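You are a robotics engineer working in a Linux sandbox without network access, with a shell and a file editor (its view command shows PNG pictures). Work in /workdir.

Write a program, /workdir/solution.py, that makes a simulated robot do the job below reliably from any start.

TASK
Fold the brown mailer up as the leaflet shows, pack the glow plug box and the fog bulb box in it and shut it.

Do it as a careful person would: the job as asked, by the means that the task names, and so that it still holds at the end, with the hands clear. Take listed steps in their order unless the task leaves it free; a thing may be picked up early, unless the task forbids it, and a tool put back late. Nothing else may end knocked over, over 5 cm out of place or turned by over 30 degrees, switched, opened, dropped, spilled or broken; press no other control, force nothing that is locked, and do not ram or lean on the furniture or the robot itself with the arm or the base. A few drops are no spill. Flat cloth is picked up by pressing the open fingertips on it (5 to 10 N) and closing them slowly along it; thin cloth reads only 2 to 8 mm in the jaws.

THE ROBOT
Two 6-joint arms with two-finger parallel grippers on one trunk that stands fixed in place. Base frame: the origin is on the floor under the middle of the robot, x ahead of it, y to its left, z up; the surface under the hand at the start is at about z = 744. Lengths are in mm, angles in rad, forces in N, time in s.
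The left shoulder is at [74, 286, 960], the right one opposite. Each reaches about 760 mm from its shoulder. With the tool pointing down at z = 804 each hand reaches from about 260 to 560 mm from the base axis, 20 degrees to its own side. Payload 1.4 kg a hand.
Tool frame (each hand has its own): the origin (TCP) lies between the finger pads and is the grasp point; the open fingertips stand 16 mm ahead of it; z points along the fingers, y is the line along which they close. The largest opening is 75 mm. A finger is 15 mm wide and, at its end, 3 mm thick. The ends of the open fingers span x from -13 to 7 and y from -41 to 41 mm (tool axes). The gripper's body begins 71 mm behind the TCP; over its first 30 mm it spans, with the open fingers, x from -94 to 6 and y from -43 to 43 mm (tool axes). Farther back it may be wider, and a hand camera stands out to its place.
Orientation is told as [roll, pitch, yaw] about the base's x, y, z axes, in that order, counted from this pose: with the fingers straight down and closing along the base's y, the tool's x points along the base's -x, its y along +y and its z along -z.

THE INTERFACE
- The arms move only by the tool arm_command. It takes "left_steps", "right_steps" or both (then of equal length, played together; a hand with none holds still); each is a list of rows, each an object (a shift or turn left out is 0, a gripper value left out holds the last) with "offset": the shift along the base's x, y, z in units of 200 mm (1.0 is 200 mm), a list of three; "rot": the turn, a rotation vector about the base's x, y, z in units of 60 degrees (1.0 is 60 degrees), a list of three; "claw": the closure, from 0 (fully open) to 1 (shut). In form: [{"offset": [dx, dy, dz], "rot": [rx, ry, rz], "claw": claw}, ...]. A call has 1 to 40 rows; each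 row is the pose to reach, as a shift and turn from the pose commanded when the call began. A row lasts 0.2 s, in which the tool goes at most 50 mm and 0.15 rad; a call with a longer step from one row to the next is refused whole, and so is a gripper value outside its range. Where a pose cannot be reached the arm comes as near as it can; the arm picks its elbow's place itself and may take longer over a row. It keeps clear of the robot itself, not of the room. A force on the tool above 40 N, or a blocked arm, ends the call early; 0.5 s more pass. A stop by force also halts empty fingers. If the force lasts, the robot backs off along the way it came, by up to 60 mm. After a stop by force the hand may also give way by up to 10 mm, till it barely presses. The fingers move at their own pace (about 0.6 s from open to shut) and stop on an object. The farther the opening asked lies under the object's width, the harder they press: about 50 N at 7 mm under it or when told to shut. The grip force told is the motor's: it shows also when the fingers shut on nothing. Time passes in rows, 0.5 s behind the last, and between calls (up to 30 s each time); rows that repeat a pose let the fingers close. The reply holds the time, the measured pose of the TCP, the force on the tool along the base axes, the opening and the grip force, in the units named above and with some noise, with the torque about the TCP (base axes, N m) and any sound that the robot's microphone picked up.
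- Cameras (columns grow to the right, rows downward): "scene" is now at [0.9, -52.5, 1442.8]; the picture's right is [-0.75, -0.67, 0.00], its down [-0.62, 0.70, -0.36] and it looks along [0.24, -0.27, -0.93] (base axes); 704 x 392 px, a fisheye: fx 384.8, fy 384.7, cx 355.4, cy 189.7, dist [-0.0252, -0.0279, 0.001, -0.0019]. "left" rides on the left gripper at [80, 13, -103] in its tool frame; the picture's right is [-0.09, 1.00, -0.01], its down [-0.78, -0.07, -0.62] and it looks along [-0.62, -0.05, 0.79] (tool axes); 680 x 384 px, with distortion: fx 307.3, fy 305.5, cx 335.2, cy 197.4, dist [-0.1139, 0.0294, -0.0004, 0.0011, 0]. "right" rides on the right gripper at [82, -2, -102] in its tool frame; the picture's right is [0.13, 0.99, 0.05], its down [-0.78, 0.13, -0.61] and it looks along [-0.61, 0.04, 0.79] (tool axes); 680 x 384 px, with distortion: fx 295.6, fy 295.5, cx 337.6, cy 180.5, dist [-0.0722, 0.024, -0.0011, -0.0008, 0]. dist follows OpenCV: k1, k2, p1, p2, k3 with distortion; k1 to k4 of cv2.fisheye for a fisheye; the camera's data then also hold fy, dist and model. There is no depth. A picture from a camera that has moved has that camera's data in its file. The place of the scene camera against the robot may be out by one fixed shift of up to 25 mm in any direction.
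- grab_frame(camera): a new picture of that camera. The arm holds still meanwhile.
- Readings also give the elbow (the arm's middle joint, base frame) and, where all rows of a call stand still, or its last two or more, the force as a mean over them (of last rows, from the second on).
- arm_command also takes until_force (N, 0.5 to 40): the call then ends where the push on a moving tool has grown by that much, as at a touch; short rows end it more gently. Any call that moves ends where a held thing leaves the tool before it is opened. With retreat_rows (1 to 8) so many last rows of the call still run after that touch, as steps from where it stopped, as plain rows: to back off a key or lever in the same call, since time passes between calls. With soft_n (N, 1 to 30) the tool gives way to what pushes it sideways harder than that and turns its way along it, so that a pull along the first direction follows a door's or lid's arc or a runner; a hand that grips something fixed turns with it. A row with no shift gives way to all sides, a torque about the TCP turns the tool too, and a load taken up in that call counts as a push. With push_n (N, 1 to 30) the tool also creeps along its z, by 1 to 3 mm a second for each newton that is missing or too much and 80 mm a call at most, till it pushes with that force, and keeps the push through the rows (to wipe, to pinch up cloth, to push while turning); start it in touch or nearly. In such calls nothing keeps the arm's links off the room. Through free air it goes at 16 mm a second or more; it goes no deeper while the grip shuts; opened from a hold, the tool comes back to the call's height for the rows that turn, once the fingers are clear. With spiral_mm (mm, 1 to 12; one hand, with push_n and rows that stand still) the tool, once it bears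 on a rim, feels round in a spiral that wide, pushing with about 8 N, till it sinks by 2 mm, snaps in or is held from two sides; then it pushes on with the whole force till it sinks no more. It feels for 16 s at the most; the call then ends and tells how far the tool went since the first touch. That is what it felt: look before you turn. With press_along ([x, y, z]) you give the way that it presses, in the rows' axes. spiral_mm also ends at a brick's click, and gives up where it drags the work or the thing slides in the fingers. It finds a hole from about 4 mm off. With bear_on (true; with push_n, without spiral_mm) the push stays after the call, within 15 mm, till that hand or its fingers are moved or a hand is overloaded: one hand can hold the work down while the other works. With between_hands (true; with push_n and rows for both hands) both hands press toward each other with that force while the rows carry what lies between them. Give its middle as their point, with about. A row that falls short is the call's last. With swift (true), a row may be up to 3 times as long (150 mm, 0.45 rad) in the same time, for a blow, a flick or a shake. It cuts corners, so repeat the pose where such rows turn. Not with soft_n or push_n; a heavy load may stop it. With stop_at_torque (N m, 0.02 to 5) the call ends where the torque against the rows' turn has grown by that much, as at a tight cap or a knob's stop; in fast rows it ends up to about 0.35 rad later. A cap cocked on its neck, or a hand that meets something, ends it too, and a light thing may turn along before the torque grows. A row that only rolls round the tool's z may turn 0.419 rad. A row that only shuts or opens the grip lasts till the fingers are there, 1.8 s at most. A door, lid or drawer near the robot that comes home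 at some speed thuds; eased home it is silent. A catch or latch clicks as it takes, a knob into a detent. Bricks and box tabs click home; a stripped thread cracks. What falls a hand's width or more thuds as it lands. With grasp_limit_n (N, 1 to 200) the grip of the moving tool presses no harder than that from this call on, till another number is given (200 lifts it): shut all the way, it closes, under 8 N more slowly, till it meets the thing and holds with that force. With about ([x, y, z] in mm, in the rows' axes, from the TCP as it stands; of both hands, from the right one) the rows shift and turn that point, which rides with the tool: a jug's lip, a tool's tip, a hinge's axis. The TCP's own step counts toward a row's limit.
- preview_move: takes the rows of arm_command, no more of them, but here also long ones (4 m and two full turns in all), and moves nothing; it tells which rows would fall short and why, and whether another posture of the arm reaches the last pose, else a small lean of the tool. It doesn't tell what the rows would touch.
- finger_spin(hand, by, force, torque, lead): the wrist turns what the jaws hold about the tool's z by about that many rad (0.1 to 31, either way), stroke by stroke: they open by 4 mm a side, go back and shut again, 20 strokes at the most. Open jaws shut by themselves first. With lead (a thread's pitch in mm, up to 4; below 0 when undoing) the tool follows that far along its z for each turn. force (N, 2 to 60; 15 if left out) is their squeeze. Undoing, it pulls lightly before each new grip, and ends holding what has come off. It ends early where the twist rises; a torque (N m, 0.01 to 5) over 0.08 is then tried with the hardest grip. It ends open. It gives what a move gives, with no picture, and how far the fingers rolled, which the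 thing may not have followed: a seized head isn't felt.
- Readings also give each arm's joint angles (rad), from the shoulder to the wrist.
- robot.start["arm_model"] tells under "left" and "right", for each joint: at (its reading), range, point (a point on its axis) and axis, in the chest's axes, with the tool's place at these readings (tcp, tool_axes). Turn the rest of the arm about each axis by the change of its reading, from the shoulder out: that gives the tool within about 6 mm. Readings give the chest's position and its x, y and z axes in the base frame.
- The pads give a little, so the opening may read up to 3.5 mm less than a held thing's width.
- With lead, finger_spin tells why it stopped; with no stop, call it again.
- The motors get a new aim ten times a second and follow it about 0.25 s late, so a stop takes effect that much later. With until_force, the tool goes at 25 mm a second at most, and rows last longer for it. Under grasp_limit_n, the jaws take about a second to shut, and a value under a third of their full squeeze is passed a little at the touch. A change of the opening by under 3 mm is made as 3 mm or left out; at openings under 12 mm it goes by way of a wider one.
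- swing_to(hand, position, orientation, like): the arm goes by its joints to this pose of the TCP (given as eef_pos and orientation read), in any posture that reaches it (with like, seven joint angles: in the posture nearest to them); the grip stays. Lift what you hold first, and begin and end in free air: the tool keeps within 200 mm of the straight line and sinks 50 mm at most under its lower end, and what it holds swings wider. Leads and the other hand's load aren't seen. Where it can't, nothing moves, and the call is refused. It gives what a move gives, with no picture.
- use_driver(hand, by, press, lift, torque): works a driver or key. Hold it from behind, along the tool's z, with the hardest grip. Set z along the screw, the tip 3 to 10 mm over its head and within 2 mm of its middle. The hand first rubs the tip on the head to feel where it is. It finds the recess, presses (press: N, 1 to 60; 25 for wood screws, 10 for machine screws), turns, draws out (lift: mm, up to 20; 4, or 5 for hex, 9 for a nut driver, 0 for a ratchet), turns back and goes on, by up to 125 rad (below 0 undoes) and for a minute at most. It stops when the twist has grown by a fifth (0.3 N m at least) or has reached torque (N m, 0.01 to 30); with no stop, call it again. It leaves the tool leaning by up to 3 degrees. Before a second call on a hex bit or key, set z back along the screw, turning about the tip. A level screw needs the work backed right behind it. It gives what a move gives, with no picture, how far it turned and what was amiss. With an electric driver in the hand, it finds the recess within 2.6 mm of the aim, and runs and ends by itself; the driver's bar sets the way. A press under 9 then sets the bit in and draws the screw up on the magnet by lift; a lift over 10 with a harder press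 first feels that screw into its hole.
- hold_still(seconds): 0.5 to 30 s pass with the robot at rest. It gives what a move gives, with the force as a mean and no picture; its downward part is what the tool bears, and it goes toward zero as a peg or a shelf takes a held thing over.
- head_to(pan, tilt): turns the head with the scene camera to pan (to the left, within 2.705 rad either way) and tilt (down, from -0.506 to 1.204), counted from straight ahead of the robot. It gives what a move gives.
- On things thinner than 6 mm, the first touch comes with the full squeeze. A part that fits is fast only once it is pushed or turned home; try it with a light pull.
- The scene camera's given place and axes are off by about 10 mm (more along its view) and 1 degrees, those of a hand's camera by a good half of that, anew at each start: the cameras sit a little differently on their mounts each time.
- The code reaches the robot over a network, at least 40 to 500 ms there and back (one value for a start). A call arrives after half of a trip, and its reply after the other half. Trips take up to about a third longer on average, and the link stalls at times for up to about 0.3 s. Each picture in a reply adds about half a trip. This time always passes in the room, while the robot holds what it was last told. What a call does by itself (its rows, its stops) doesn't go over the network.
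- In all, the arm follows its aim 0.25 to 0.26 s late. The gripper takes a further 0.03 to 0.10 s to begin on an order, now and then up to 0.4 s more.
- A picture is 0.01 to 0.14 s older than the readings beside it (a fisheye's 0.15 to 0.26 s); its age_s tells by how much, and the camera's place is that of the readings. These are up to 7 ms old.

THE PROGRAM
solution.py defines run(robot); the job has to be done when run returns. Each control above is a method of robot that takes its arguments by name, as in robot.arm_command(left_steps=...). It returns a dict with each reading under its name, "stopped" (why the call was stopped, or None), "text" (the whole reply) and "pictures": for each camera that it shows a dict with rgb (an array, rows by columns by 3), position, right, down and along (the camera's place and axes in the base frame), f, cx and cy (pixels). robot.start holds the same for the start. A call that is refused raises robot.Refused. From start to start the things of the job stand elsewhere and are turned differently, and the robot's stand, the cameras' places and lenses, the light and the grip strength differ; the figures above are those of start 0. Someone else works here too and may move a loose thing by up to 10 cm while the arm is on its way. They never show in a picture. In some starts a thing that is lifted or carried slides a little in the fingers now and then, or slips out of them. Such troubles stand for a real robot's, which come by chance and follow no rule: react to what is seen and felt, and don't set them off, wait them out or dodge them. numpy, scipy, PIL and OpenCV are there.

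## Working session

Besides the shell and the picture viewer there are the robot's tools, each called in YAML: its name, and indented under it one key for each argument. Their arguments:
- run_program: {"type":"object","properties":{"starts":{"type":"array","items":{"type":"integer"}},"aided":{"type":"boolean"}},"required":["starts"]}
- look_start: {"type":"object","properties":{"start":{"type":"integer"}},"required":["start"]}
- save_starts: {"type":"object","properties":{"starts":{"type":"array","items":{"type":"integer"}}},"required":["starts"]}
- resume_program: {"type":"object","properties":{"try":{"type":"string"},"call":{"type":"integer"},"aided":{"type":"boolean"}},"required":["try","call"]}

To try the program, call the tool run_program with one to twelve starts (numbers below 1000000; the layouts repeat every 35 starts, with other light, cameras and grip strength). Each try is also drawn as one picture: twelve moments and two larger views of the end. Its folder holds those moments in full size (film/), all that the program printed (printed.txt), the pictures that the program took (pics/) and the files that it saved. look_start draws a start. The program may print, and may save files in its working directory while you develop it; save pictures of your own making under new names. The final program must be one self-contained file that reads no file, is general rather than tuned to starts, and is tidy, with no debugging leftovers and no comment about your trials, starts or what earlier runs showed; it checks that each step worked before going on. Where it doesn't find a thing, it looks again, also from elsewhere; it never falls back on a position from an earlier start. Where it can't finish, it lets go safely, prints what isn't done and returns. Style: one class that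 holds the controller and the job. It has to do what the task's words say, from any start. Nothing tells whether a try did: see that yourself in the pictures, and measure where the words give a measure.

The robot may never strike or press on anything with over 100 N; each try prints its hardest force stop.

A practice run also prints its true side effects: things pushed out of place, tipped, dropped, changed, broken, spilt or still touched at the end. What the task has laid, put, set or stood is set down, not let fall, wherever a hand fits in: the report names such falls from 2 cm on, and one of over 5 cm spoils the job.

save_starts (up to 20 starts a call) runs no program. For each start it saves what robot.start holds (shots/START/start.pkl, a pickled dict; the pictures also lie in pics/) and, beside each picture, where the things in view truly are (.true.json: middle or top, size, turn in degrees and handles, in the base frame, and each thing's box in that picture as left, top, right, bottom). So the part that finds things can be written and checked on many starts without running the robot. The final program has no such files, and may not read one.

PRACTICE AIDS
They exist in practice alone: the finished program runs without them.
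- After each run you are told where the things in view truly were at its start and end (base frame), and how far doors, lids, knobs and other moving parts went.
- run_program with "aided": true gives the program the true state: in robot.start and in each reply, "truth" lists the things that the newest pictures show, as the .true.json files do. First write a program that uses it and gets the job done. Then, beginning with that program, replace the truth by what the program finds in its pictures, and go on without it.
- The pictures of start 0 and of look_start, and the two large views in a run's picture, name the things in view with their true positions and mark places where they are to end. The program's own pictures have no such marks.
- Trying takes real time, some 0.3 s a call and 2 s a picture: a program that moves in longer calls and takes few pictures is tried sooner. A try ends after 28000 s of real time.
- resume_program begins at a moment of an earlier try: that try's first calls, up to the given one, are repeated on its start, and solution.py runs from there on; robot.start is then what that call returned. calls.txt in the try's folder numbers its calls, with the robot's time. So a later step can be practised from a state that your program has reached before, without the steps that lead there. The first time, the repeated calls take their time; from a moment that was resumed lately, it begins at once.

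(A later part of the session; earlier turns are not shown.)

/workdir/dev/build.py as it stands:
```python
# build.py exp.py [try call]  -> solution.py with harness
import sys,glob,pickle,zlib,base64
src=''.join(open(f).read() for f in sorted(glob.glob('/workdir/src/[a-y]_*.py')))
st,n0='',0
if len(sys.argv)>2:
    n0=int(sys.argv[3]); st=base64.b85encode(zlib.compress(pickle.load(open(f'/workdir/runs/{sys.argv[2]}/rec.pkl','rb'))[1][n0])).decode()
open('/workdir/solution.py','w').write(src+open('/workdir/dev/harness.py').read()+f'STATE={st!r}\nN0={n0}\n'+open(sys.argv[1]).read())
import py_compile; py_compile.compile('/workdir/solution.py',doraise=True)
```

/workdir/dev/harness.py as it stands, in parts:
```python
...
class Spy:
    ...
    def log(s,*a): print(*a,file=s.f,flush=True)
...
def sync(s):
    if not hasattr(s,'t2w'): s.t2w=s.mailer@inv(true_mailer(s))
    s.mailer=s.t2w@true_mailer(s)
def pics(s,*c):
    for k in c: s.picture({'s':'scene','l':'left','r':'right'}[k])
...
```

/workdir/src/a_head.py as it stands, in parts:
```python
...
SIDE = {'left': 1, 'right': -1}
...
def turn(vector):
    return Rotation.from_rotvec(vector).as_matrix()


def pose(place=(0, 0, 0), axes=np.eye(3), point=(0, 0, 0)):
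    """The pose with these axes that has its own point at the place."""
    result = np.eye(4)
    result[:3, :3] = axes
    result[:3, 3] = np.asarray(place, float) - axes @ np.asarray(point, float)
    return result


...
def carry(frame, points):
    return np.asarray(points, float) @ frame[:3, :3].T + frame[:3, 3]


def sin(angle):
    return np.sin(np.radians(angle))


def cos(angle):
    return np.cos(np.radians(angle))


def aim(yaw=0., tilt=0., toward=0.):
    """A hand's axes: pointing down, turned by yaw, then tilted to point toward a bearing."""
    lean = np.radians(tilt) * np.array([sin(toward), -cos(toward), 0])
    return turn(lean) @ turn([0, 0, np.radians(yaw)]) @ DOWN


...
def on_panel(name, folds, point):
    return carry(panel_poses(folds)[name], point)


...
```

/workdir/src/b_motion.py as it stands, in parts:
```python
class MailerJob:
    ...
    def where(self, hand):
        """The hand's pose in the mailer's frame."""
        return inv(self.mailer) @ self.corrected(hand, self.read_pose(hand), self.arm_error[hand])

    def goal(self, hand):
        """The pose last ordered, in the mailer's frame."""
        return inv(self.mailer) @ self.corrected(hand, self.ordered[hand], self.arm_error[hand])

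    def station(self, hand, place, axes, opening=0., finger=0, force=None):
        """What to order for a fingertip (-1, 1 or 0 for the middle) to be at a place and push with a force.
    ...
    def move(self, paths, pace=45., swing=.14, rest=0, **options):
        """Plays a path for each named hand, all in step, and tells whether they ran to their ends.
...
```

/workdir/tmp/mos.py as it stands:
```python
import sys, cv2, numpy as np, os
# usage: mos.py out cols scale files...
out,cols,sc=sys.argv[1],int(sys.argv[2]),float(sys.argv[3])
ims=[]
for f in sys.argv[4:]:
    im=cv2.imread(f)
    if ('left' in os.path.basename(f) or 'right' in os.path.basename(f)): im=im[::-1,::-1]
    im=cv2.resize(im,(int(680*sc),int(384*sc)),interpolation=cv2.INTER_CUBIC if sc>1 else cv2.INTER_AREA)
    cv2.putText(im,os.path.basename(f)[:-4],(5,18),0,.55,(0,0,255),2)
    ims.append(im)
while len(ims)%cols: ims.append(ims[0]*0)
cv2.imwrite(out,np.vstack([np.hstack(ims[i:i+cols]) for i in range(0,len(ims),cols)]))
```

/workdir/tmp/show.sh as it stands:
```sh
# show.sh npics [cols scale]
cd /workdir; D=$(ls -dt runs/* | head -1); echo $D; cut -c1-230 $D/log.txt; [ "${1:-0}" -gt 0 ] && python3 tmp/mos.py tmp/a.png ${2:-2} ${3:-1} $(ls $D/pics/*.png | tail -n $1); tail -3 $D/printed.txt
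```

View /workdir/tmp/a.png

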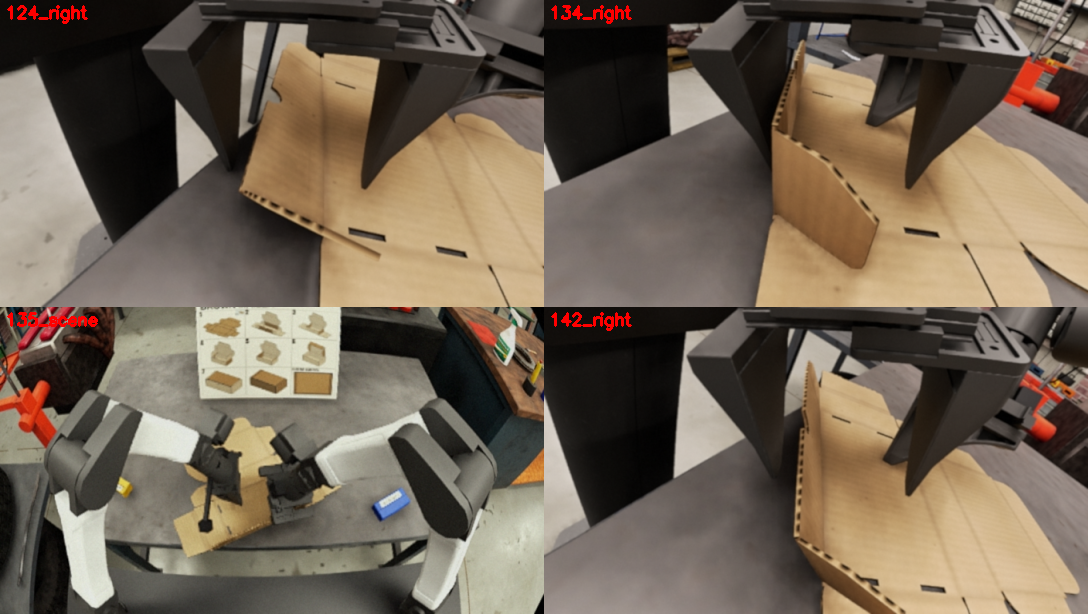

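```bash
cd /workdir
cp tmp/e.py tmp/e029.py
cat > tmp/e.py <<'E'
SHOW=['front']
class Dev(MailerJob):
    def E(s,th,dz=0,off=9): return s.station('right',on_panel('right front ear',{'front':53,'right front ear':th},(-86,-132,off))+[0,0,dz],aim(np.interp(th,[-45,60],[70,20]),25,0),0)
    def main(s):
        h='right'; s.sync()
        s.move({h:[pose((-10,0,40))@s.goal(h),s.E(75,50),s.E(75)]},pace=25)
        for lo in (0,-25,-50):
            s.move({h:[s.E(t) for t in np.linspace(60,lo,8)]},pace=8)
            s.move({h:[s.E(t) for t in np.linspace(lo,65,12)]},pace=6)
        s.pics('r')
E
python3 dev/build.py tmp/e.py 029_start10 111
```

```text
(no output)
```

resume_program:
  try: "029_start10"
  call: 111
  aided: true

```text
start 10: the program ran to its end; ended at 213 s after 8 calls; force stops 0; side effects: pk mailer is still touched; picture: runs/030_start10/film.png
truly, at the start (base frame, mm): brown mailer middle [429.0, -73.0, 749.0], turned -90.0 degrees; glow plug box middle [341.0, -331.0, 760.0], turned 115.0 degrees; brown mailer inside top [433.0, -73.0, 751.0], turned -90.0 degrees; fog bulb box middle [407.0, 386.0, 761.0], turned -118.0 degrees; brown mailer right front ear middle [348.0, -193.0, 749.0], turned to -0.0 degrees (shut 90.0, open 0.0); brown mailer left front ear middle [347.0, 46.0, 749.0], turned to -0.0 degrees (shut 90.0, open 0.0); brown mailer right outer wall middle [430.0, -198.0, 749.0], turned to -0.0 degrees (shut 90.0, open 0.0); brown mailer right wall top middle [430.0, -228.0, 749.0], turned to 0.0 degrees (shut 90.0, open 0.0); brown mailer right inner wall middle [430.0, -258.0, 749.0], turned to 0.0 degrees (shut 90.0, open 0.0); brown mailer left inner wall middle [429.0, 111.0, 749.0], turned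 to 0.0 degrees (shut 90.0, open 0.0); brown mailer left wall top middle [429.0, 81.0, 749.0], turned to 0.0 degrees (shut 90.0, open 0.0); brown mailer left outer wall middle [429.0, 52.0, 749.0], turned to -0.0 degrees (shut 90.0, open 0.0); brown mailer front wall middle [347.0, -74.0, 749.0], turned to 0.0 degrees (shut 90.0, open 0.0); brown mailer right back ear middle [511.0, -193.0, 749.0], turned to 0.0 degrees (shut 90.0, open 0.0); brown mailer left back ear middle [511.0, 46.0, 749.0], turned to 0.0 degrees (shut 90.0, open 0.0); brown mailer back wall middle [512.0, -73.0, 749.0], turned to -0.0 degrees (shut 90.0, open 0.0)
truly, at the end (base frame, mm): brown mailer middle [369.0, 8.0, 749.0], turned -60.0 degrees; glow plug box middle [341.0, -331.0, 760.0], turned 115.0 degrees; brown mailer inside top [372.0, 10.0, 751.0], turned -60.0 degrees; fog bulb box middle [407.0, 386.0, 761.0], turned -118.0 degrees; brown mailer right front ear middle [366.0, -132.0, 770.0], turned to 11.0 degrees (shut 90.0, open 0.0); brown mailer back wall middle [441.0, 49.0, 749.0], turned to 0.0 degrees (shut 90.0, open 0.0); brown mailer right outer wall middle [431.0, -101.0, 749.0], turned to 0.0 degrees (shut 90.0, open 0.0); brown mailer left outer wall middle [307.0, 116.0, 749.0], turned to 0.2 degrees (shut 90.0, open 0.0); brown mailer right wall top middle [446.0, -127.0, 749.0], turned to 0.1 degrees (shut 90.0, open 0.0); brown mailer left back ear middle [380.0, 152.0, 749.0], turned to 0.1 degrees (shut 90.0, open 0.0); brown mailer front wall middle [303.0, -30.0, 767.0], turned to 41.5 degrees (shut 90.0, open 0.0); brown mailer right inner wall middle [461.0, -152.0, 749.0], turned to -0.0 degrees (shut 90.0, open 0.0); brown mailer left wall top middle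 [292.0, 142.0, 750.0], turned to 0.4 degrees (shut 90.0, open 0.0); brown mailer left front ear middle [244.0, 74.0, 766.0], turned to 0.0 degrees (shut 90.0, open 0.0); brown mailer left inner wall middle [277.0, 167.0, 750.0], turned to 0.0 degrees (shut 90.0, open 0.0); brown mailer right back ear middle [499.0, -55.0, 749.0], turned to 0.1 degrees (shut 90.0, open 0.0)
truly, parts that move: brown mailer right front ear turns from 90 (shut) to 0 (open) degrees: -0 at the start, -3.8 to 51.1 on the way, 11 at the end; brown mailer left front ear turns from 90 (shut) to 0 (open) degrees: -0 at the start, -0 to -0 on the way, 0 at the end; brown mailer right outer wall turns from 90 (shut) to 0 (open) degrees: -0 at the start, -0 to 0.1 on the way, 0 at the end; brown mailer right wall top turns from 90 (shut) to 0 (open) degrees: 0 at the start, 0 to 0.1 on the way, 0.1 at the end; brown mailer right inner wall turns from 90 (shut) to 0 (open) degrees: 0 at the start, 0 to 0 on the way, -0 at the end; brown mailer left inner wall turns from 90 (shut) to 0 (open) degrees: 0 at the start, 0 to 0 on the way, 0 at the end; brown mailer left wall top turns from 90 (shut) to 0 (open) degrees: 0 at the start, 0 to 0.4 on the way, 0.4 at the end; brown mailer left outer wall turns from 90 (shut) to 0 (open) degrees: -0 at the start, -0 to 0.2 on the way, 0.2 at the end
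```

```bash
cd /workdir && sh tmp/show.sh 1 1 .8
```

```text
runs/030_start10
112 r(-45 -98 51) e(-3.9 2.9 -2.3) F(0 -1 0) w0 M(-9 1 2|0/0) F=53 rfe=51
113 r(-69 -133 32) e(-1.0 2.4 -4.8) F(1 2 0) w0 M(-9 1 2|0/0) F=48
114 r(-46 -104 50) e(4.2 2.4 -1.5) F(-2 -2 -0) w0 M(-9 1 2|0/0) F=48 rfe=17
115 r(-82 -133 22) e(6.8 2.2 -1.7) F(1 0 -0) w0 M(-9 1 2|0/0) F=38 rfe=-4
116 r(-46 -104 50) e(5.0 2.1 -1.3) F(-2 -1 0) w0 M(-9 1 2|0/0) F=42 rfe=12
117 r(-94 -126 13) e(13.0 -1.3 3.5) F(3 0 2) w0 M(-9 1 2|0/0) F=27 rfe=-2
118 r(-46 -104 50) e(4.2 2.2 -1.3) F(-2 -2 0) w0 M(-9 1 2|0/0) F=42 rfe=11
t= 212.5
```

```bash
cd /workdir
cat > tmp/e.py <<'E'
SHOW=['back','lid','wing','flap']
class Dev(MailerJob):
    def HOLD(s,z,F=None): return s.station('right',(25,0,z),aim(75,10,60),force=F)
    def A(s,p,F=None,t=8,w=30): return s.station('left',p,aim(0,t,-90),w,1,F)
    def main(s):
        h='left'; s.sync()
        def pr(): log('   A',carry(s.where(h),(-1.5,s.opening[h]/2,0)))
        s.move({k:[s.where(k),pose((0,0,70))@s.where(k)] for k in SIDE})
        s.move({h:[s.A((185,140,80))]})
        s.move({h:[s.A((185,140,50)),s.A((185,140,20))],'right':[s.HOLD(100),s.HOLD(25)]},rest=2); s.pics('l')
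        s.move({h:[s.A((185,140,0)),s.A((185,140,0),(0,0,-4))],'right':[s.HOLD(2),s.HOLD(2,(0,0,-28))]},pace=8,rest=1); pr()
        s.move({h:[s.A((185,131.5,0),(0,-7,-4)),s.A((185,131.5,0),(0,-5,-3))]},pace=8); pr()
        W=lambda b,l,w:on_panel('left wing',{'back':b,'lid':l,'left wing':w},(185,131.5,0))
        for f in ((7,4,5),(14,8,10),(22,11,13),(30,13,16),(38,14,18)):
            s.move({h:[s.A(W(*f),(0,-5,.5),w=30+f[0])]},pace=8); pr(); log(W(*f))
        s.pics('l')
        s.move({h:[s.A(W(25,6,8),(0,-3,0),w=75),s.A(W(17,2,2),(0,3,0),w=75)]},pace=8); s.pics('l','s')
E
python3 dev/build.py tmp/e.py 029_start10 111
```

```text
(no output)
```

resume_program:
  try: "029_start10"
  call: 111
  aided: true

```text
start 10: the program ran to its end; ended at 209 s after 15 calls; force stops 0; side effects: pk mailer is still touched; picture: runs/031_start10/film.png
truly, at the start (base frame, mm): brown mailer middle [429.0, -73.0, 749.0], turned -90.0 degrees; glow plug box middle [341.0, -331.0, 760.0], turned 115.0 degrees; brown mailer inside top [433.0, -73.0, 751.0], turned -90.0 degrees; fog bulb box middle [407.0, 386.0, 761.0], turned -118.0 degrees; brown mailer right front ear middle [348.0, -193.0, 749.0], turned to -0.0 degrees (shut 90.0, open 0.0); brown mailer left front ear middle [347.0, 46.0, 749.0], turned to -0.0 degrees (shut 90.0, open 0.0); brown mailer right outer wall middle [430.0, -198.0, 749.0], turned to -0.0 degrees (shut 90.0, open 0.0); brown mailer right wall top middle [430.0, -228.0, 749.0], turned to 0.0 degrees (shut 90.0, open 0.0); brown mailer right inner wall middle [430.0, -258.0, 749.0], turned to 0.0 degrees (shut 90.0, open 0.0); brown mailer left inner wall middle [429.0, 111.0, 749.0], turned to 0.0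 degrees (shut 90.0, open 0.0); brown mailer left wall top middle [429.0, 81.0, 749.0], turned to 0.0 degrees (shut 90.0, open 0.0); brown mailer left outer wall middle [429.0, 52.0, 749.0], turned to -0.0 degrees (shut 90.0, open 0.0); brown mailer front wall middle [347.0, -74.0, 749.0], turned to 0.0 degrees (shut 90.0, open 0.0); brown mailer right back ear middle [511.0, -193.0, 749.0], turned to 0.0 degrees (shut 90.0, open 0.0); brown mailer left back ear middle [511.0, 46.0, 749.0], turned to 0.0 degrees (shut 90.0, open 0.0); brown mailer back wall middle [512.0, -73.0, 749.0], turned to -0.0 degrees (shut 90.0, open 0.0)
truly, at the end (base frame, mm): brown mailer middle [369.0, 8.0, 749.0], turned -60.0 degrees; brown mailer inside top [372.0, 10.0, 751.0], turned -60.0 degrees; fog bulb box middle [407.0, 386.0, 761.0], turned -118.0 degrees; brown mailer left lid wing middle [460.0, 183.0, 750.0], turned to 1.0 degrees (shut 90.0, open 0.0); brown mailer back wall middle [441.0, 49.0, 749.0], turned to -0.0 degrees (shut 90.0, open 0.0); brown mailer front wall middle [306.0, -28.0, 770.0], turned to 53.0 degrees (shut 90.0, open 0.0); brown mailer left back ear middle [380.0, 152.0, 749.0], turned to 0.1 degrees (shut 90.0, open 0.0); brown mailer lid middle [511.0, 90.0, 749.0], turned to 0.0 degrees (shut 90.0, open 0.0); brown mailer right outer wall middle [431.0, -100.0, 749.0], turned to 0.0 degrees (shut 90.0, open 0.0); brown mailer right back ear middle [499.0, -55.0, 749.0], turned to 0.1 degrees (shut 90.0, open 0.0); brown mailer right front ear middle [375.0, -116.0, 781.0], turned to 50.8 degrees (shut 90.0, open 0.0); brown mailer left outer wall middle [307.0, 116.0, 749.0], turned to 0.2 degrees (shut 90.0, open 0.0); brown mailer tuck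 flap middle [579.0, 129.0, 749.0], turned to 0.0 degrees (shut 90.0, open 0.0); brown mailer right wall top middle [446.0, -126.0, 749.0], turned to 0.1 degrees (shut 90.0, open 0.0); brown mailer left front ear middle [247.0, 76.0, 769.0], turned to 0.0 degrees (shut 90.0, open 0.0); brown mailer left wall top middle [292.0, 142.0, 750.0], turned to 0.4 degrees (shut 90.0, open 0.0)
truly, parts that move: brown mailer right front ear turns from 90 (shut) to 0 (open) degrees: -0 at the start, -0 to 50.8 on the way, 50.8 at the end; brown mailer left front ear turns from 90 (shut) to 0 (open) degrees: -0 at the start, -0 to -0 on the way, 0 at the end; brown mailer right outer wall turns from 90 (shut) to 0 (open) degrees: -0 at the start, -0 to -0 on the way, 0 at the end; brown mailer right wall top turns from 90 (shut) to 0 (open) degrees: 0 at the start, 0 to 0.1 on the way, 0.1 at the end; brown mailer right inner wall turns from 90 (shut) to 0 (open) degrees: 0 at the start, 0 to 0 on the way, -0 at the end; brown mailer left inner wall turns from 90 (shut) to 0 (open) degrees: 0 at the start, 0 to 0 on the way, 0 at the end; brown mailer left wall top turns from 90 (shut) to 0 (open) degrees: 0 at the start, 0 to 0.4 on the way, 0.4 at the end; brown mailer left outer wall turns from 90 (shut) to 0 (open) degrees: -0 at the start, -0 to 0.2 on the way, 0.2 at the end
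```

```bash
cd /workdir && sh tmp/show.sh 4 2 .7
```

```text
runs/031_start10
112 l(14 45 67) e(1.3 -6.1 -1.5) F(-1 -1 -1) w0 r(-65 -53 118) e(11.1 2.7 -1.5) F(0 0 -1) w75 M(-9 1 2|0/0) 
113 l(183 125 83) e(2.1 -4.3 1.5) F(-3 -0 1) w30 M(-9 1 2|0/0) 
114 l(183 125 23) e(-1.3 -0.5 2.3) F(-1 0 1) w30 r(25 -1 26) e(1.4 -0.9 -1.9) F(-1 -0 0) w0 M(-9 1 2|0/0) 
116 l(184 127 -1) e(-1.8 -1.6 3.3) F(0 0 4) w30 r(-1 -2 -22) e(19.2 -2.4 17.2) F(-1 -1 30) w0 M(-9 1 2|0/0) 
   A [184.1 140.6   0.3]
117 l(188 97 5) e(-4.3 17.9 -1.5) F(-6 7 2) w31 M(-9 1 2|0/0) 
   A [185.2 129.7   1. ]
118 l(185 92 33) e(1.2 2.1 -4.1) F(0 1 -2) w37 M(-9 1 2|0/0) 
   A [187.4 111.7  25. ]
[182.8 131.5  24.7]
119 l(177 88 57) e(0.6 1.5 -4.6) F(-1 0 -1) w44 M(-9 1 2|0/0) 
   A [179.5 110.8  47.9]
[175.6 131.1  48.4]
120 l(166 83 79) e(1.2 1.6 -4.3) F(-1 -0 -1) w52 M(-9 1 2|0/0) 
   A [168.8 110.4  68.9]
[164.3 130.7  69.7]
121 l(152 79 97) e(0.5 -1.1 -2.5) F(3 0 0) w60 M(-9 1 2|0/0) 
   A [153.9 107.   87.9]
[150.2 130.2  87.5]
122 l(137 74 112) e(0.9 -0.5 -1.8) F(2 -1 0) w68 M(-9 1 2|0/0) 
   A [139.2 107.  101.9]
[135.  129.8 101.3]
124 l(175 108 45) e(-0.7 -2.9 1.4) F(-3 -0 0) w74 M(-9 1 2|0/0) 
t= 208.8
```

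View /workdir/tmp/a.png

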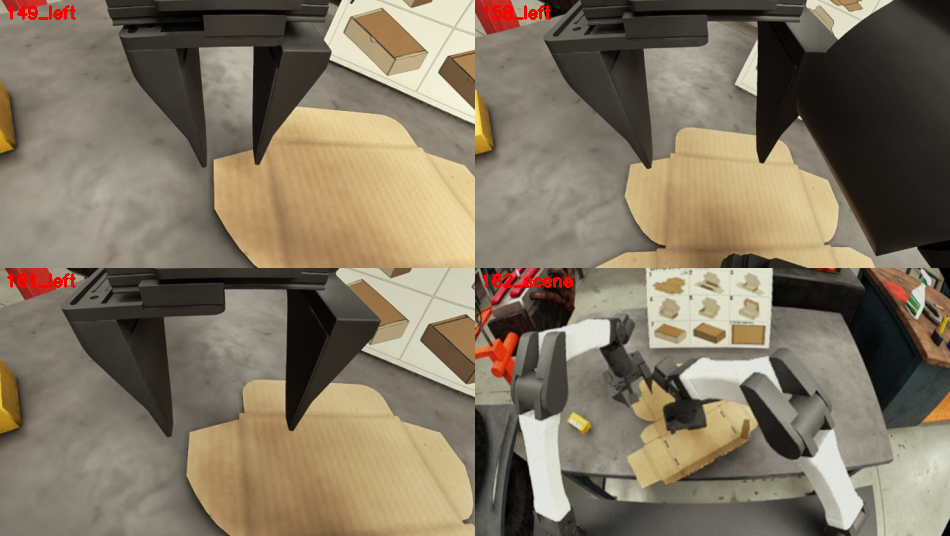

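```bash
cd /workdir && cp tmp/e.py tmp/e031.py; cat > tmp/e.py <<'E'
SHOW=[]
class Dev(MailerJob):
    def A(s,p,F=None,t=8,w=30): return s.station('left',p,aim(0,t,-90),w,1,F)
    def main(s):
        h='left'; T=s.robot.T
        def pr(): log('   A',carry(s.where(h),(-1.5,s.opening[h]/2,0)),[T[k]['now'] for k in('back wall','lid','left lid wing')],np.degrees(s.where(h)[:2,2]))
        for z in range(2,26,3):
            s.move({h:[s.A((185,131.5,z),(0,-5,-1))]},pace=8); pr()
            if z==8: s.pics('l')
E
python3 dev/build.py tmp/e.py 031_start10 117
```

```text
(no output)
```

resume_program:
  try: "031_start10"
  call: 117
  aided: true

```text
start 10: the program ran to its end; ended at 206 s after 9 calls; force stops 0; side effects: pk mailer is still touched; pk mailer left dust is still touched; picture: runs/032_start10/film.png
truly, at the start (base frame, mm): brown mailer middle [429.0, -73.0, 749.0], turned -90.0 degrees; glow plug box middle [341.0, -331.0, 760.0], turned 115.0 degrees; brown mailer inside top [433.0, -73.0, 751.0], turned -90.0 degrees; fog bulb box middle [407.0, 386.0, 761.0], turned -118.0 degrees; brown mailer right front ear middle [348.0, -193.0, 749.0], turned to -0.0 degrees (shut 90.0, open 0.0); brown mailer left front ear middle [347.0, 46.0, 749.0], turned to -0.0 degrees (shut 90.0, open 0.0); brown mailer right outer wall middle [430.0, -198.0, 749.0], turned to -0.0 degrees (shut 90.0, open 0.0); brown mailer right wall top middle [430.0, -228.0, 749.0], turned to 0.0 degrees (shut 90.0, open 0.0); brown mailer right inner wall middle [430.0, -258.0, 749.0], turned to 0.0 degrees (shut 90.0, open 0.0); brown mailer left inner wall middle [429.0, 111.0, 749.0], turned to 0.0 degrees (shut 90.0, open 0.0); brown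 mailer left wall top middle [429.0, 81.0, 749.0], turned to 0.0 degrees (shut 90.0, open 0.0); brown mailer left outer wall middle [429.0, 52.0, 749.0], turned to -0.0 degrees (shut 90.0, open 0.0); brown mailer front wall middle [347.0, -74.0, 749.0], turned to 0.0 degrees (shut 90.0, open 0.0); brown mailer right back ear middle [511.0, -193.0, 749.0], turned to 0.0 degrees (shut 90.0, open 0.0); brown mailer left back ear middle [511.0, 46.0, 749.0], turned to 0.0 degrees (shut 90.0, open 0.0); brown mailer back wall middle [512.0, -73.0, 749.0], turned to -0.0 degrees (shut 90.0, open 0.0)
truly, at the end (base frame, mm): brown mailer middle [369.0, 8.0, 749.0], turned -60.0 degrees; brown mailer inside top [372.0, 10.0, 751.0], turned -60.0 degrees; fog bulb box middle [407.0, 386.0, 761.0], turned -118.0 degrees; brown mailer left lid wing middle [459.0, 182.0, 760.0], turned to 8.6 degrees (shut 90.0, open 0.0); brown mailer back wall middle [441.0, 49.0, 751.0], turned to 3.2 degrees (shut 90.0, open 0.0); brown mailer front wall middle [306.0, -28.0, 770.0], turned to 53.0 degrees (shut 90.0, open 0.0); brown mailer left back ear middle [380.0, 152.0, 751.0], turned to 0.1 degrees (shut 90.0, open 0.0); brown mailer lid middle [511.0, 90.0, 757.0], turned to 1.6 degrees (shut 90.0, open 0.0); brown mailer right outer wall middle [431.0, -101.0, 749.0], turned to 0.0 degrees (shut 90.0, open 0.0); brown mailer tuck flap middle [578.0, 128.0, 763.0], turned to 0.0 degrees (shut 90.0, open 0.0); brown mailer right front ear middle [375.0, -116.0, 781.0], turned to 50.8 degrees (shut 90.0, open 0.0); brown mailer left outer wall middle [307.0, 116.0, 749.0], turned to 0.2 degrees (shut 90.0, open 0.0); brown mailer right wall top middle [446.0, -126.0, 749.0], turned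 to 0.1 degrees (shut 90.0, open 0.0); brown mailer left front ear middle [247.0, 76.0, 769.0], turned to 0.0 degrees (shut 90.0, open 0.0); brown mailer left wall top middle [292.0, 142.0, 750.0], turned to 0.4 degrees (shut 90.0, open 0.0); brown mailer right lid wing middle [565.0, -2.0, 757.0], turned to 0.0 degrees (shut 90.0, open 0.0)
truly, parts that move: brown mailer right front ear turns from 90 (shut) to 0 (open) degrees: -0 at the start, -0 to 50.8 on the way, 50.8 at the end; brown mailer left front ear turns from 90 (shut) to 0 (open) degrees: -0 at the start, -0 to -0 on the way, 0 at the end; brown mailer right outer wall turns from 90 (shut) to 0 (open) degrees: -0 at the start, -0 to -0 on the way, 0 at the end; brown mailer right wall top turns from 90 (shut) to 0 (open) degrees: 0 at the start, 0 to 0.1 on the way, 0.1 at the end; brown mailer right inner wall turns from 90 (shut) to 0 (open) degrees: 0 at the start, 0 to 0 on the way, -0 at the end; brown mailer left inner wall turns from 90 (shut) to 0 (open) degrees: 0 at the start, 0 to 0 on the way, 0 at the end; brown mailer left wall top turns from 90 (shut) to 0 (open) degrees: 0 at the start, 0 to 0.4 on the way, 0.4 at the end; brown mailer left outer wall turns from 90 (shut) to 0 (open) degrees: -0 at the start, -0 to 0.2 on the way, 0.2 at the end
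```

```bash
cd /workdir && sh tmp/show.sh 0 | grep -v '^[0-9]'; python3 -c "
import cv2,glob
im=cv2.imread(glob.glob('runs/032_start10/pics/*left.png')[-1])[::-1,::-1]
cv2.imwrite('tmp/a.png',cv2.resize(im[180:290,260:420],None,fx=5,fy=5,interpolation=cv2.INTER_CUBIC))"
```

```text
runs/032_start10
   A [185.1 129.5   1.7] [0.0, -0.0, 0.4] [-0.  -8.5]
   A [185.3 129.4   2.4] [0.0, -0.0, 0.4] [ 0.1 -8.5]
   A [185.5 129.3   4.3] [0.1, -0.0, 2.4] [ 0.2 -8.5]
   A [185.4 129.2   7.3] [0.7, -0.0, 4.4] [ 0.2 -8.5]
   A [185.5 129.3  10.1] [1.3, 0.2, 5.8] [ 0.2 -8.5]
   A [185.4 129.6  13.4] [2.2, 0.8, 6.3] [ 0.2 -8.5]
   A [185.3 129.3  16.2] [2.7, 1.1, 7.6] [ 0.2 -8.5]
   A [185.  129.1  18.6] [3.2, 1.5, 8.6] [ 0.1 -8.5]
t= 205.6
```

View /workdir/tmp/a.png

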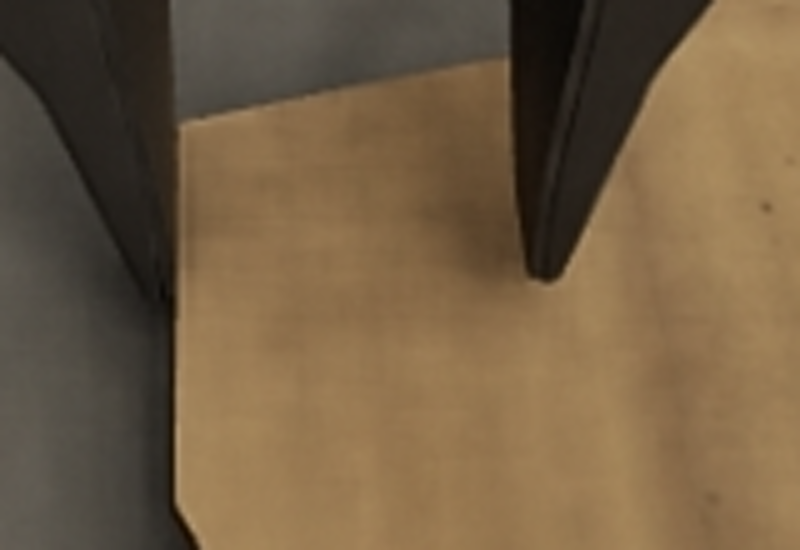

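```bash
cd /workdir
cat > tmp/e.py <<'E'
SHOW=['back','lid','wing','flap']
class Dev(MailerJob):
    def HOLD(s,z,F=None): return s.station('right',(-5,-30,z),aim(80,14,45),force=F)
    def A(s,p,F=None,t=8,w=75,pitch=8): return s.station('left',p,turn([0,-np.radians(pitch),0])@aim(0,t,-90),w,1,F)
    def main(s):
        h='left'; s.sync()
        def pr(): log('   A',carry(s.where(h),(-1.5,s.opening[h]/2,0)))
        s.move({k:[s.where(k),pose((0,0,70))@s.where(k)] for k in SIDE})
        s.move({h:[s.A((234,92,80))]})
        s.move({h:[s.A((234,92,50)),s.A((234,92,20))],'right':[s.HOLD(100),s.HOLD(25)]},rest=2); s.pics('l')
        s.move({h:[s.A((234,92,0)),s.A((234,92,0),(0,0,-4))],'right':[s.HOLD(2),s.HOLD(2,(0,0,-28))]},pace=8,rest=1); pr()
        s.move({h:[s.A((234,83,0),(0,-7,-4)),s.A((234,83,0),(0,-5,-3))]},pace=8); pr()
        W=lambda b,l,p=(234,83,0):on_panel('flap',{'back':b,'lid':l},p)
        for f in ((5,3),(12,8),(22,12),(34,15)):
            s.move({h:[s.A(W(*f),(-sin(f[0]),-5,0),pitch=8+.5*sum(f))]},pace=8); pr(); log(W(*f))
            if s.robot.T['back wall']['now']<f[0]/3: return
        s.pics('l')
        s.move({h:[s.A(W(22,3),(0,-3,0),pitch=20),s.A(W(18,0),(0,4,0),pitch=20)]},pace=8)
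        def PEG(b,l,F=1,y=85,dz=0):
            R=aim(0,55,-90); p=W(b,l,(234,y,-8))+[0,0,dz]+18*R[:,2]
            return s.station(h,p,R,force=F*np.array([-1.5*sin(b),-2*(b<70),1.5*cos(b)]))
        s.move({h:[PEG(18,0,0,130,30),PEG(10,0,0,115),PEG(10,0,0,88)]},pace=20); s.pics('l')
        for b in (25,50,75,100):
            s.move({h:[PEG(t,min(16,t-10)) for t in np.linspace(max(b-25,10),b,5)[1:]]},pace=14)
        s.pics('l','s')
        s.move({h:[PEG(t,l,0) for t,l in ((90,8),(80,4),(65,0),(50,0),(42,0))]},pace=14)
E
python3 dev/build.py tmp/e.py 029_start10 111
```

```text
(no output)
```

resume_program:
  try: "029_start10"
  call: 111
  aided: true

```text
start 10: the program ran to its end; ended at 202 s after 8 calls; force stops 0; side effects: pk mailer is still touched; picture: runs/033_start10/film.png
truly, at the start (base frame, mm): brown mailer middle [429.0, -73.0, 749.0], turned -90.0 degrees; glow plug box middle [341.0, -331.0, 760.0], turned 115.0 degrees; brown mailer inside top [433.0, -73.0, 751.0], turned -90.0 degrees; fog bulb box middle [407.0, 386.0, 761.0], turned -118.0 degrees; brown mailer right front ear middle [348.0, -193.0, 749.0], turned to -0.0 degrees (shut 90.0, open 0.0); brown mailer left front ear middle [347.0, 46.0, 749.0], turned to -0.0 degrees (shut 90.0, open 0.0); brown mailer right outer wall middle [430.0, -198.0, 749.0], turned to -0.0 degrees (shut 90.0, open 0.0); brown mailer right wall top middle [430.0, -228.0, 749.0], turned to 0.0 degrees (shut 90.0, open 0.0); brown mailer right inner wall middle [430.0, -258.0, 749.0], turned to 0.0 degrees (shut 90.0, open 0.0); brown mailer left inner wall middle [429.0, 111.0, 749.0], turned to 0.0 degrees (shut 90.0, open 0.0); brown mailer left wall top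 middle [429.0, 81.0, 749.0], turned to 0.0 degrees (shut 90.0, open 0.0); brown mailer left outer wall middle [429.0, 52.0, 749.0], turned to -0.0 degrees (shut 90.0, open 0.0); brown mailer front wall middle [347.0, -74.0, 749.0], turned to 0.0 degrees (shut 90.0, open 0.0); brown mailer right back ear middle [511.0, -193.0, 749.0], turned to 0.0 degrees (shut 90.0, open 0.0); brown mailer left back ear middle [511.0, 46.0, 749.0], turned to 0.0 degrees (shut 90.0, open 0.0); brown mailer back wall middle [512.0, -73.0, 749.0], turned to -0.0 degrees (shut 90.0, open 0.0)
truly, at the end (base frame, mm): brown mailer middle [370.0, 8.0, 749.0], turned -61.0 degrees; fog bulb box middle [407.0, 386.0, 761.0], turned -118.0 degrees; brown mailer front wall middle [307.0, -27.0, 770.0], turned to 53.0 degrees (shut 90.0, open 0.0); brown mailer tuck flap middle [581.0, 126.0, 750.0], turned to 0.1 degrees (shut 90.0, open 0.0); brown mailer right front ear middle [375.0, -116.0, 781.0], turned to 50.8 degrees (shut 90.0, open 0.0); brown mailer right outer wall middle [431.0, -101.0, 749.0], turned to 0.0 degrees (shut 90.0, open 0.0); brown mailer lid middle [513.0, 88.0, 749.0], turned to -0.1 degrees (shut 90.0, open 0.0); brown mailer back wall middle [442.0, 49.0, 749.0], turned to 0.2 degrees (shut 90.0, open 0.0); brown mailer left lid wing middle [462.0, 182.0, 750.0], turned to 0.0 degrees (shut 90.0, open 0.0); brown mailer right wall top middle [445.0, -127.0, 749.0], turned to 0.1 degrees (shut 90.0, open 0.0); brown mailer right back ear middle [499.0, -56.0, 749.0], turned to 0.1 degrees (shut 90.0, open 0.0); brown mailer right inner wall middle [460.0, -153.0, 749.0], turned to -0.0 degrees (shut 90.0, open 0.0); brown mailer left outer wall middle [308.0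, 117.0, 749.0], turned to 0.2 degrees (shut 90.0, open 0.0); brown mailer right lid wing middle [566.0, -4.0, 750.0], turned to 0.0 degrees (shut 90.0, open 0.0); brown mailer left front ear middle [249.0, 77.0, 769.0], turned to 0.0 degrees (shut 90.0, open 0.0); brown mailer left back ear middle [382.0, 152.0, 749.0], turned to 0.1 degrees (shut 90.0, open 0.0)
truly, parts that move: brown mailer right front ear turns from 90 (shut) to 0 (open) degrees: -0 at the start, -0 to 50.8 on the way, 50.8 at the end; brown mailer left front ear turns from 90 (shut) to 0 (open) degrees: -0 at the start, -0 to -0 on the way, 0 at the end; brown mailer right outer wall turns from 90 (shut) to 0 (open) degrees: -0 at the start, -0 to -0 on the way, 0 at the end; brown mailer right wall top turns from 90 (shut) to 0 (open) degrees: 0 at the start, 0 to 0.1 on the way, 0.1 at the end; brown mailer right inner wall turns from 90 (shut) to 0 (open) degrees: 0 at the start, 0 to 0 on the way, -0 at the end; brown mailer left inner wall turns from 90 (shut) to 0 (open) degrees: 0 at the start, 0 to 0 on the way, 0 at the end; brown mailer left wall top turns from 90 (shut) to 0 (open) degrees: 0 at the start, 0 to 0.4 on the way, 0.4 at the end; brown mailer left outer wall turns from 90 (shut) to 0 (open) degrees: -0 at the start, -0 to 0.2 on the way, 0.2 at the end
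```

```bash
cd /workdir && sh tmp/show.sh 4 2 .7
```

```text
runs/033_start10
112 l(14 45 67) e(1.2 -5.7 -1.1) F(-1 -0 -1) w0 r(-65 -53 118) e(11.4 2.7 -1.6) F(0 0 -1) w75 M(-9 1 2|0/0) 
113 l(232 55 86) e(3.3 -6.6 2.8) F(-3 -0 1) w75 M(-9 1 2|0/0) 
114 l(232 55 26) e(-2.2 0.1 3.1) F(-1 1 2) w75 r(-5 -31 27) e(1.1 0.6 -0.9) F(-0 0 0) w0 M(-9 1 2|0/0) 
116 l(230 56 2) e(-0.8 -1.2 3.8) F(-4 0 4) w75 r(-45 -33 -19) e(29.9 1.1 15.3) F(0 1 35) w0 M(-9 1 2|0/0) 
   A [231.9  92.3   1.3]
117 l(233 24 10) e(-4.8 18.0 -1.5) F(2 3 6) w75 M(-8 0 2|-1/0) 
   A [231.2  78.6   2.3]
118 l(232 22 35) e(-4.5 18.7 -8.6) F(2 3 -2) w75 M(-8 0 2|-1/0) B=4 L=3
   A [230.7  78.1  21.5]
[232.8  83.   22. ]
119 l(224 22 68) e(-2.7 1.4 -3.2) F(4 -1 0) w75 M(-8 0 2|-1/0) 
   A [225.   59.9  57. ]
[225.8  83.   53.7]
t= 201.6
```

```bash
cd /workdir && cp tmp/e.py tmp/e033.py
cat > tmp/e.py <<'E'
SHOW=[]
class Dev(MailerJob):
    def HOLD(s,z,F=None): return s.station('left',(18,28,z),aim(-10,25,-90),force=F)
    def main(s):
        h='right'; T=s.robot.T
        for t,N,w in ((8,4,75),(8,8,75),(2,4,75),(2,8,75),(-4,4,75),(-4,8,75),(15,4,75),(15,8,75),(22,4,75),(8,2,75)):
            s.sync(); A=lambda p,F=None:s.station(h,p,aim(90,t,0),w,1,F)
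            s.move({h:[A((-115,-70,20))],'left':[s.HOLD(15)]},rest=1)
            s.move({h:[A((-113,-70,0)),A((-113,-70,0),(0,0,-3))],'left':[s.HOLD(2),s.HOLD(2,(0,0,-28))]},pace=8,rest=1)
            z=lambda:carry(s.where(h),(-1.5,w/2,0))[2]
            z0=z()
            s.move({h:[A((-109.5,-70,0),(N+3,0,-4)),A((-109.5,-70,0),(N+1,0,-3))]},pace=8); o=['%.1f'%(z()-z0)]
            for k in range(3,21,2):
                s.move({h:[A((-109.5+k*k/106,-70,k),(N+1,0,0))]}); a=T['front wall']['now']
                o.append('%.1f:%.1f'%(a,z()-z0-53*sin(a)))
                if a>14.5 or (k>6 and a<1.2): break
            log('R',t,N,*o)
            s.move({h:[A((-115,-70,20))],'left':[s.HOLD(2)]},pace=20)
E
python3 dev/build.py tmp/e.py 015_start10 63
```

```text
(no output)
```

resume_program:
  try: "015_start10"
  call: 63
  aided: true

```text
start 10: the program ran to its end; ended at 231 s after 94 calls; force stops 0; side effects: pk mailer is still touched; picture: runs/034_start10/film.png
truly, at the start (base frame, mm): brown mailer middle [429.0, -73.0, 749.0], turned -90.0 degrees; glow plug box middle [341.0, -331.0, 760.0], turned 115.0 degrees; brown mailer inside top [433.0, -73.0, 751.0], turned -90.0 degrees; fog bulb box middle [407.0, 386.0, 761.0], turned -118.0 degrees; brown mailer right front ear middle [348.0, -193.0, 749.0], turned to -0.0 degrees (shut 90.0, open 0.0); brown mailer left front ear middle [347.0, 46.0, 749.0], turned to -0.0 degrees (shut 90.0, open 0.0); brown mailer right outer wall middle [430.0, -198.0, 749.0], turned to -0.0 degrees (shut 90.0, open 0.0); brown mailer right wall top middle [430.0, -228.0, 749.0], turned to 0.0 degrees (shut 90.0, open 0.0); brown mailer right inner wall middle [430.0, -258.0, 749.0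], turned to 0.0 degrees (shut 90.0, open 0.0); brown mailer left inner wall middle [429.0, 111.0, 749.0], turned to 0.0 degrees (shut 90.0, open 0.0); brown mailer left wall top middle [429.0, 81.0, 749.0], turned to 0.0 degrees (shut 90.0, open 0.0); brown mailer left outer wall middle [429.0, 52.0, 749.0], turned to -0.0 degrees (shut 90.0, open 0.0); brown mailer front wall middle [347.0, -74.0, 749.0], turned to 0.0 degrees (shut 90.0, open 0.0); brown mailer right back ear middle [511.0, -193.0, 749.0], turned to 0.0 degrees (shut 90.0, open 0.0); brown mailer left back ear middle [511.0, 46.0, 749.0], turned to 0.0 degrees (shut 90.0, open 0.0); brown mailer back wall middle [512.0, -73.0, 749.0], turned to -0.0 degrees (shut 90.0, open 0.0)
truly, at the end (base frame, mm): brown mailer middle [403.0, -8.0, 749.0], turned -88.0 degrees; glow plug box middle [341.0, -331.0, 760.0], turned 115.0 degrees; fog bulb box middle [407.0, 386.0, 761.0], turned -118.0 degrees; brown mailer right front ear middle [325.0, -130.0, 749.0], turned to 0.0 degrees (shut 90.0, open 0.0); brown mailer back wall middle [486.0, -5.0, 749.0], turned to 0.0 degrees (shut 90.0, open 0.0); brown mailer front wall middle [320.0, -10.0, 749.0], turned to 0.2 degrees (shut 90.0, open 0.0); brown mailer left outer wall middle [399.0, 117.0, 749.0], turned to 0.2 degrees (shut 90.0, open 0.0); brown mailer right outer wall middle [407.0, -133.0, 749.0], turned to 0.1 degrees (shut 90.0, open 0.0); brown mailer left back ear middle [480.0, 115.0, 749.0], turned to 0.2 degrees (shut 90.0, open 0.0); brown mailer left wall top middle [398.0, 147.0, 750.0], turned to 0.4 degrees (shut 90.0, open 0.0); brown mailer left front ear middle [317.0, 109.0, 749.0], turned to 0.1 degrees (shut 90.0, open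 0.0); brown mailer right inner wall middle [409.0, -192.0, 750.0], turned to -0.0 degrees (shut 90.0, open 0.0); brown mailer left inner wall middle [397.0, 176.0, 750.0], turned to 0.0 degrees (shut 90.0, open 0.0); brown mailer lid middle [567.0, -2.0, 749.0], turned to -0.0 degrees (shut 90.0, open 0.0); brown mailer left lid wing middle [565.0, 104.0, 749.0], turned to 0.0 degrees (shut 90.0, open 0.0); brown mailer right back ear middle [488.0, -125.0, 749.0], turned to 0.2 degrees (shut 90.0, open 0.0)
truly, parts that move: brown mailer right front ear turns from 90 (shut) to 0 (open) degrees: -0 at the start, -0 to -0 on the way, 0 at the end; brown mailer left front ear turns from 90 (shut) to 0 (open) degrees: -0 at the start, -0 to 0.1 on the way, 0.1 at the end; brown mailer right outer wall turns from 90 (shut) to 0 (open) degrees: -0 at the start, -0 to 0.2 on the way, 0.1 at the end; brown mailer right wall top turns from 90 (shut) to 0 (open) degrees: 0 at the start, 0 to 0.1 on the way, 0.1 at the end; brown mailer right inner wall turns from 90 (shut) to 0 (open) degrees: 0 at the start, 0 to 0 on the way, -0 at the end; brown mailer left inner wall turns from 90 (shut) to 0 (open) degrees: 0 at the start, 0 to 0 on the way, 0 at the end; brown mailer left wall top turns from 90 (shut) to 0 (open) degrees: 0 at the start, 0 to 0.4 on the way, 0.4 at the end; brown mailer left outer wall turns from 90 (shut) to 0 (open) degrees: -0 at the start, -0 to 0.2 on the way, 0.2 at the end
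```

```bash
cd /workdir && sh tmp/show.sh 0 | grep -E '^R|!!|Error'
```

```text
R 8 4 0.1 1.0:0.7 1.1:1.0 2.8:1.2 4.3:1.2 6.1:1.3 8.5:1.3 -0.0:12.5
R 8 8 0.7 0.1:1.2 1.8:1.4 3.4:1.4 4.8:1.6 7.2:1.6 8.4:1.6 10.6:1.7 0.0:17.8
R 2 4 0.2 0.4:0.8 0.6:1.0 2.0:1.0 4.4:1.3 6.0:1.3 7.5:0.9 9.4:1.5 -0.0:14.1
R 2 8 0.1 -0.0:0.7 0.0:0.9 1.7:2.1 0.4:5.9
R -4 4 0.5 0.4:1.3 0.4:1.5 0.4:-0.4
R -4 8 -3.7 -0.0:-3.0 -0.0:-2.6 -0.0:-2.6
R 15 4 0.2 0.0:1.1 1.1:1.4 2.7:1.4 4.6:1.4 6.5:1.4 0.1:11.2
R 15 8 0.7 0.0:2.1 0.7:2.3 0.4:8.0
R 22 4 0.5 0.1:1.3 1.7:1.6 3.3:1.5 4.7:1.6 0.7:11.9
R 8 2 -0.0 1.0:-0.3 1.1:0.1 2.4:0.4 4.7:0.3 6.3:0.8 8.3:0.7 0.2:11.9
```

```bash
cd /workdir
cat > tmp/e.py <<'E'
SHOW=[]
class Dev(MailerJob):
    def HOLD(s,z,F=None): return s.station('right',(-5,-30,z),aim(80,14,45),force=F)
    def main(s):
        h='left'; T=s.robot.T; w=75
        W=lambda b,l,p=(234,83,0):on_panel('flap',{'back':b,'lid':l},p)
        for t,N,p0,k in ((8,5,8,.5),(6,3,8,1),(6,3,3,1),(6,3,3,0),(6,3,15,1),(6,3,22,.5)):
            s.sync(); A=lambda p,F=None,a=0:s.station(h,p,turn([0,-np.radians(p0+k*a),0])@aim(0,t,-90),w,1,F)
            s.move({h:[A((234,90,20))],'right':[s.HOLD(15)]},rest=1)
            s.move({h:[A((234,88,0)),A((234,88,0),(0,0,-4))],'right':[s.HOLD(2),s.HOLD(2,(0,0,-25))]},pace=8,rest=1)
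            z=lambda:carry(s.where(h),(-1.5,w/2,0))[2]
            z0=z()
            s.move({h:[A((234,83,0),(0,-N-3,-4)),A((234,83,0),(0,-N-1,-3))]},pace=8); o=['%.1f %.1f'%(z0,z()-z0)]
            for b in (1,2.5,4,6,8,10,12,15,18):
                s.move({h:[A(W(b,b*.65),(0,-N,0),1.65*b)]},pace=8); a=T['back wall']['now']; l=T['lid']['now']
                o.append('%.1f/%.1f:%.1f'%(a,l,z()-z0-W(a,l)[2]))
                if b>3 and a<1.2: break
            log('R',t,N,p0,k,*o)
            s.move({h:[A(W(b,b*.65,(234,95,0)),None,1.65*b),A((234,95,20))],'right':[s.HOLD(2)]*2},pace=20)
E
python3 dev/build.py tmp/e.py 033_start10 115
```

```text
(no output)
```

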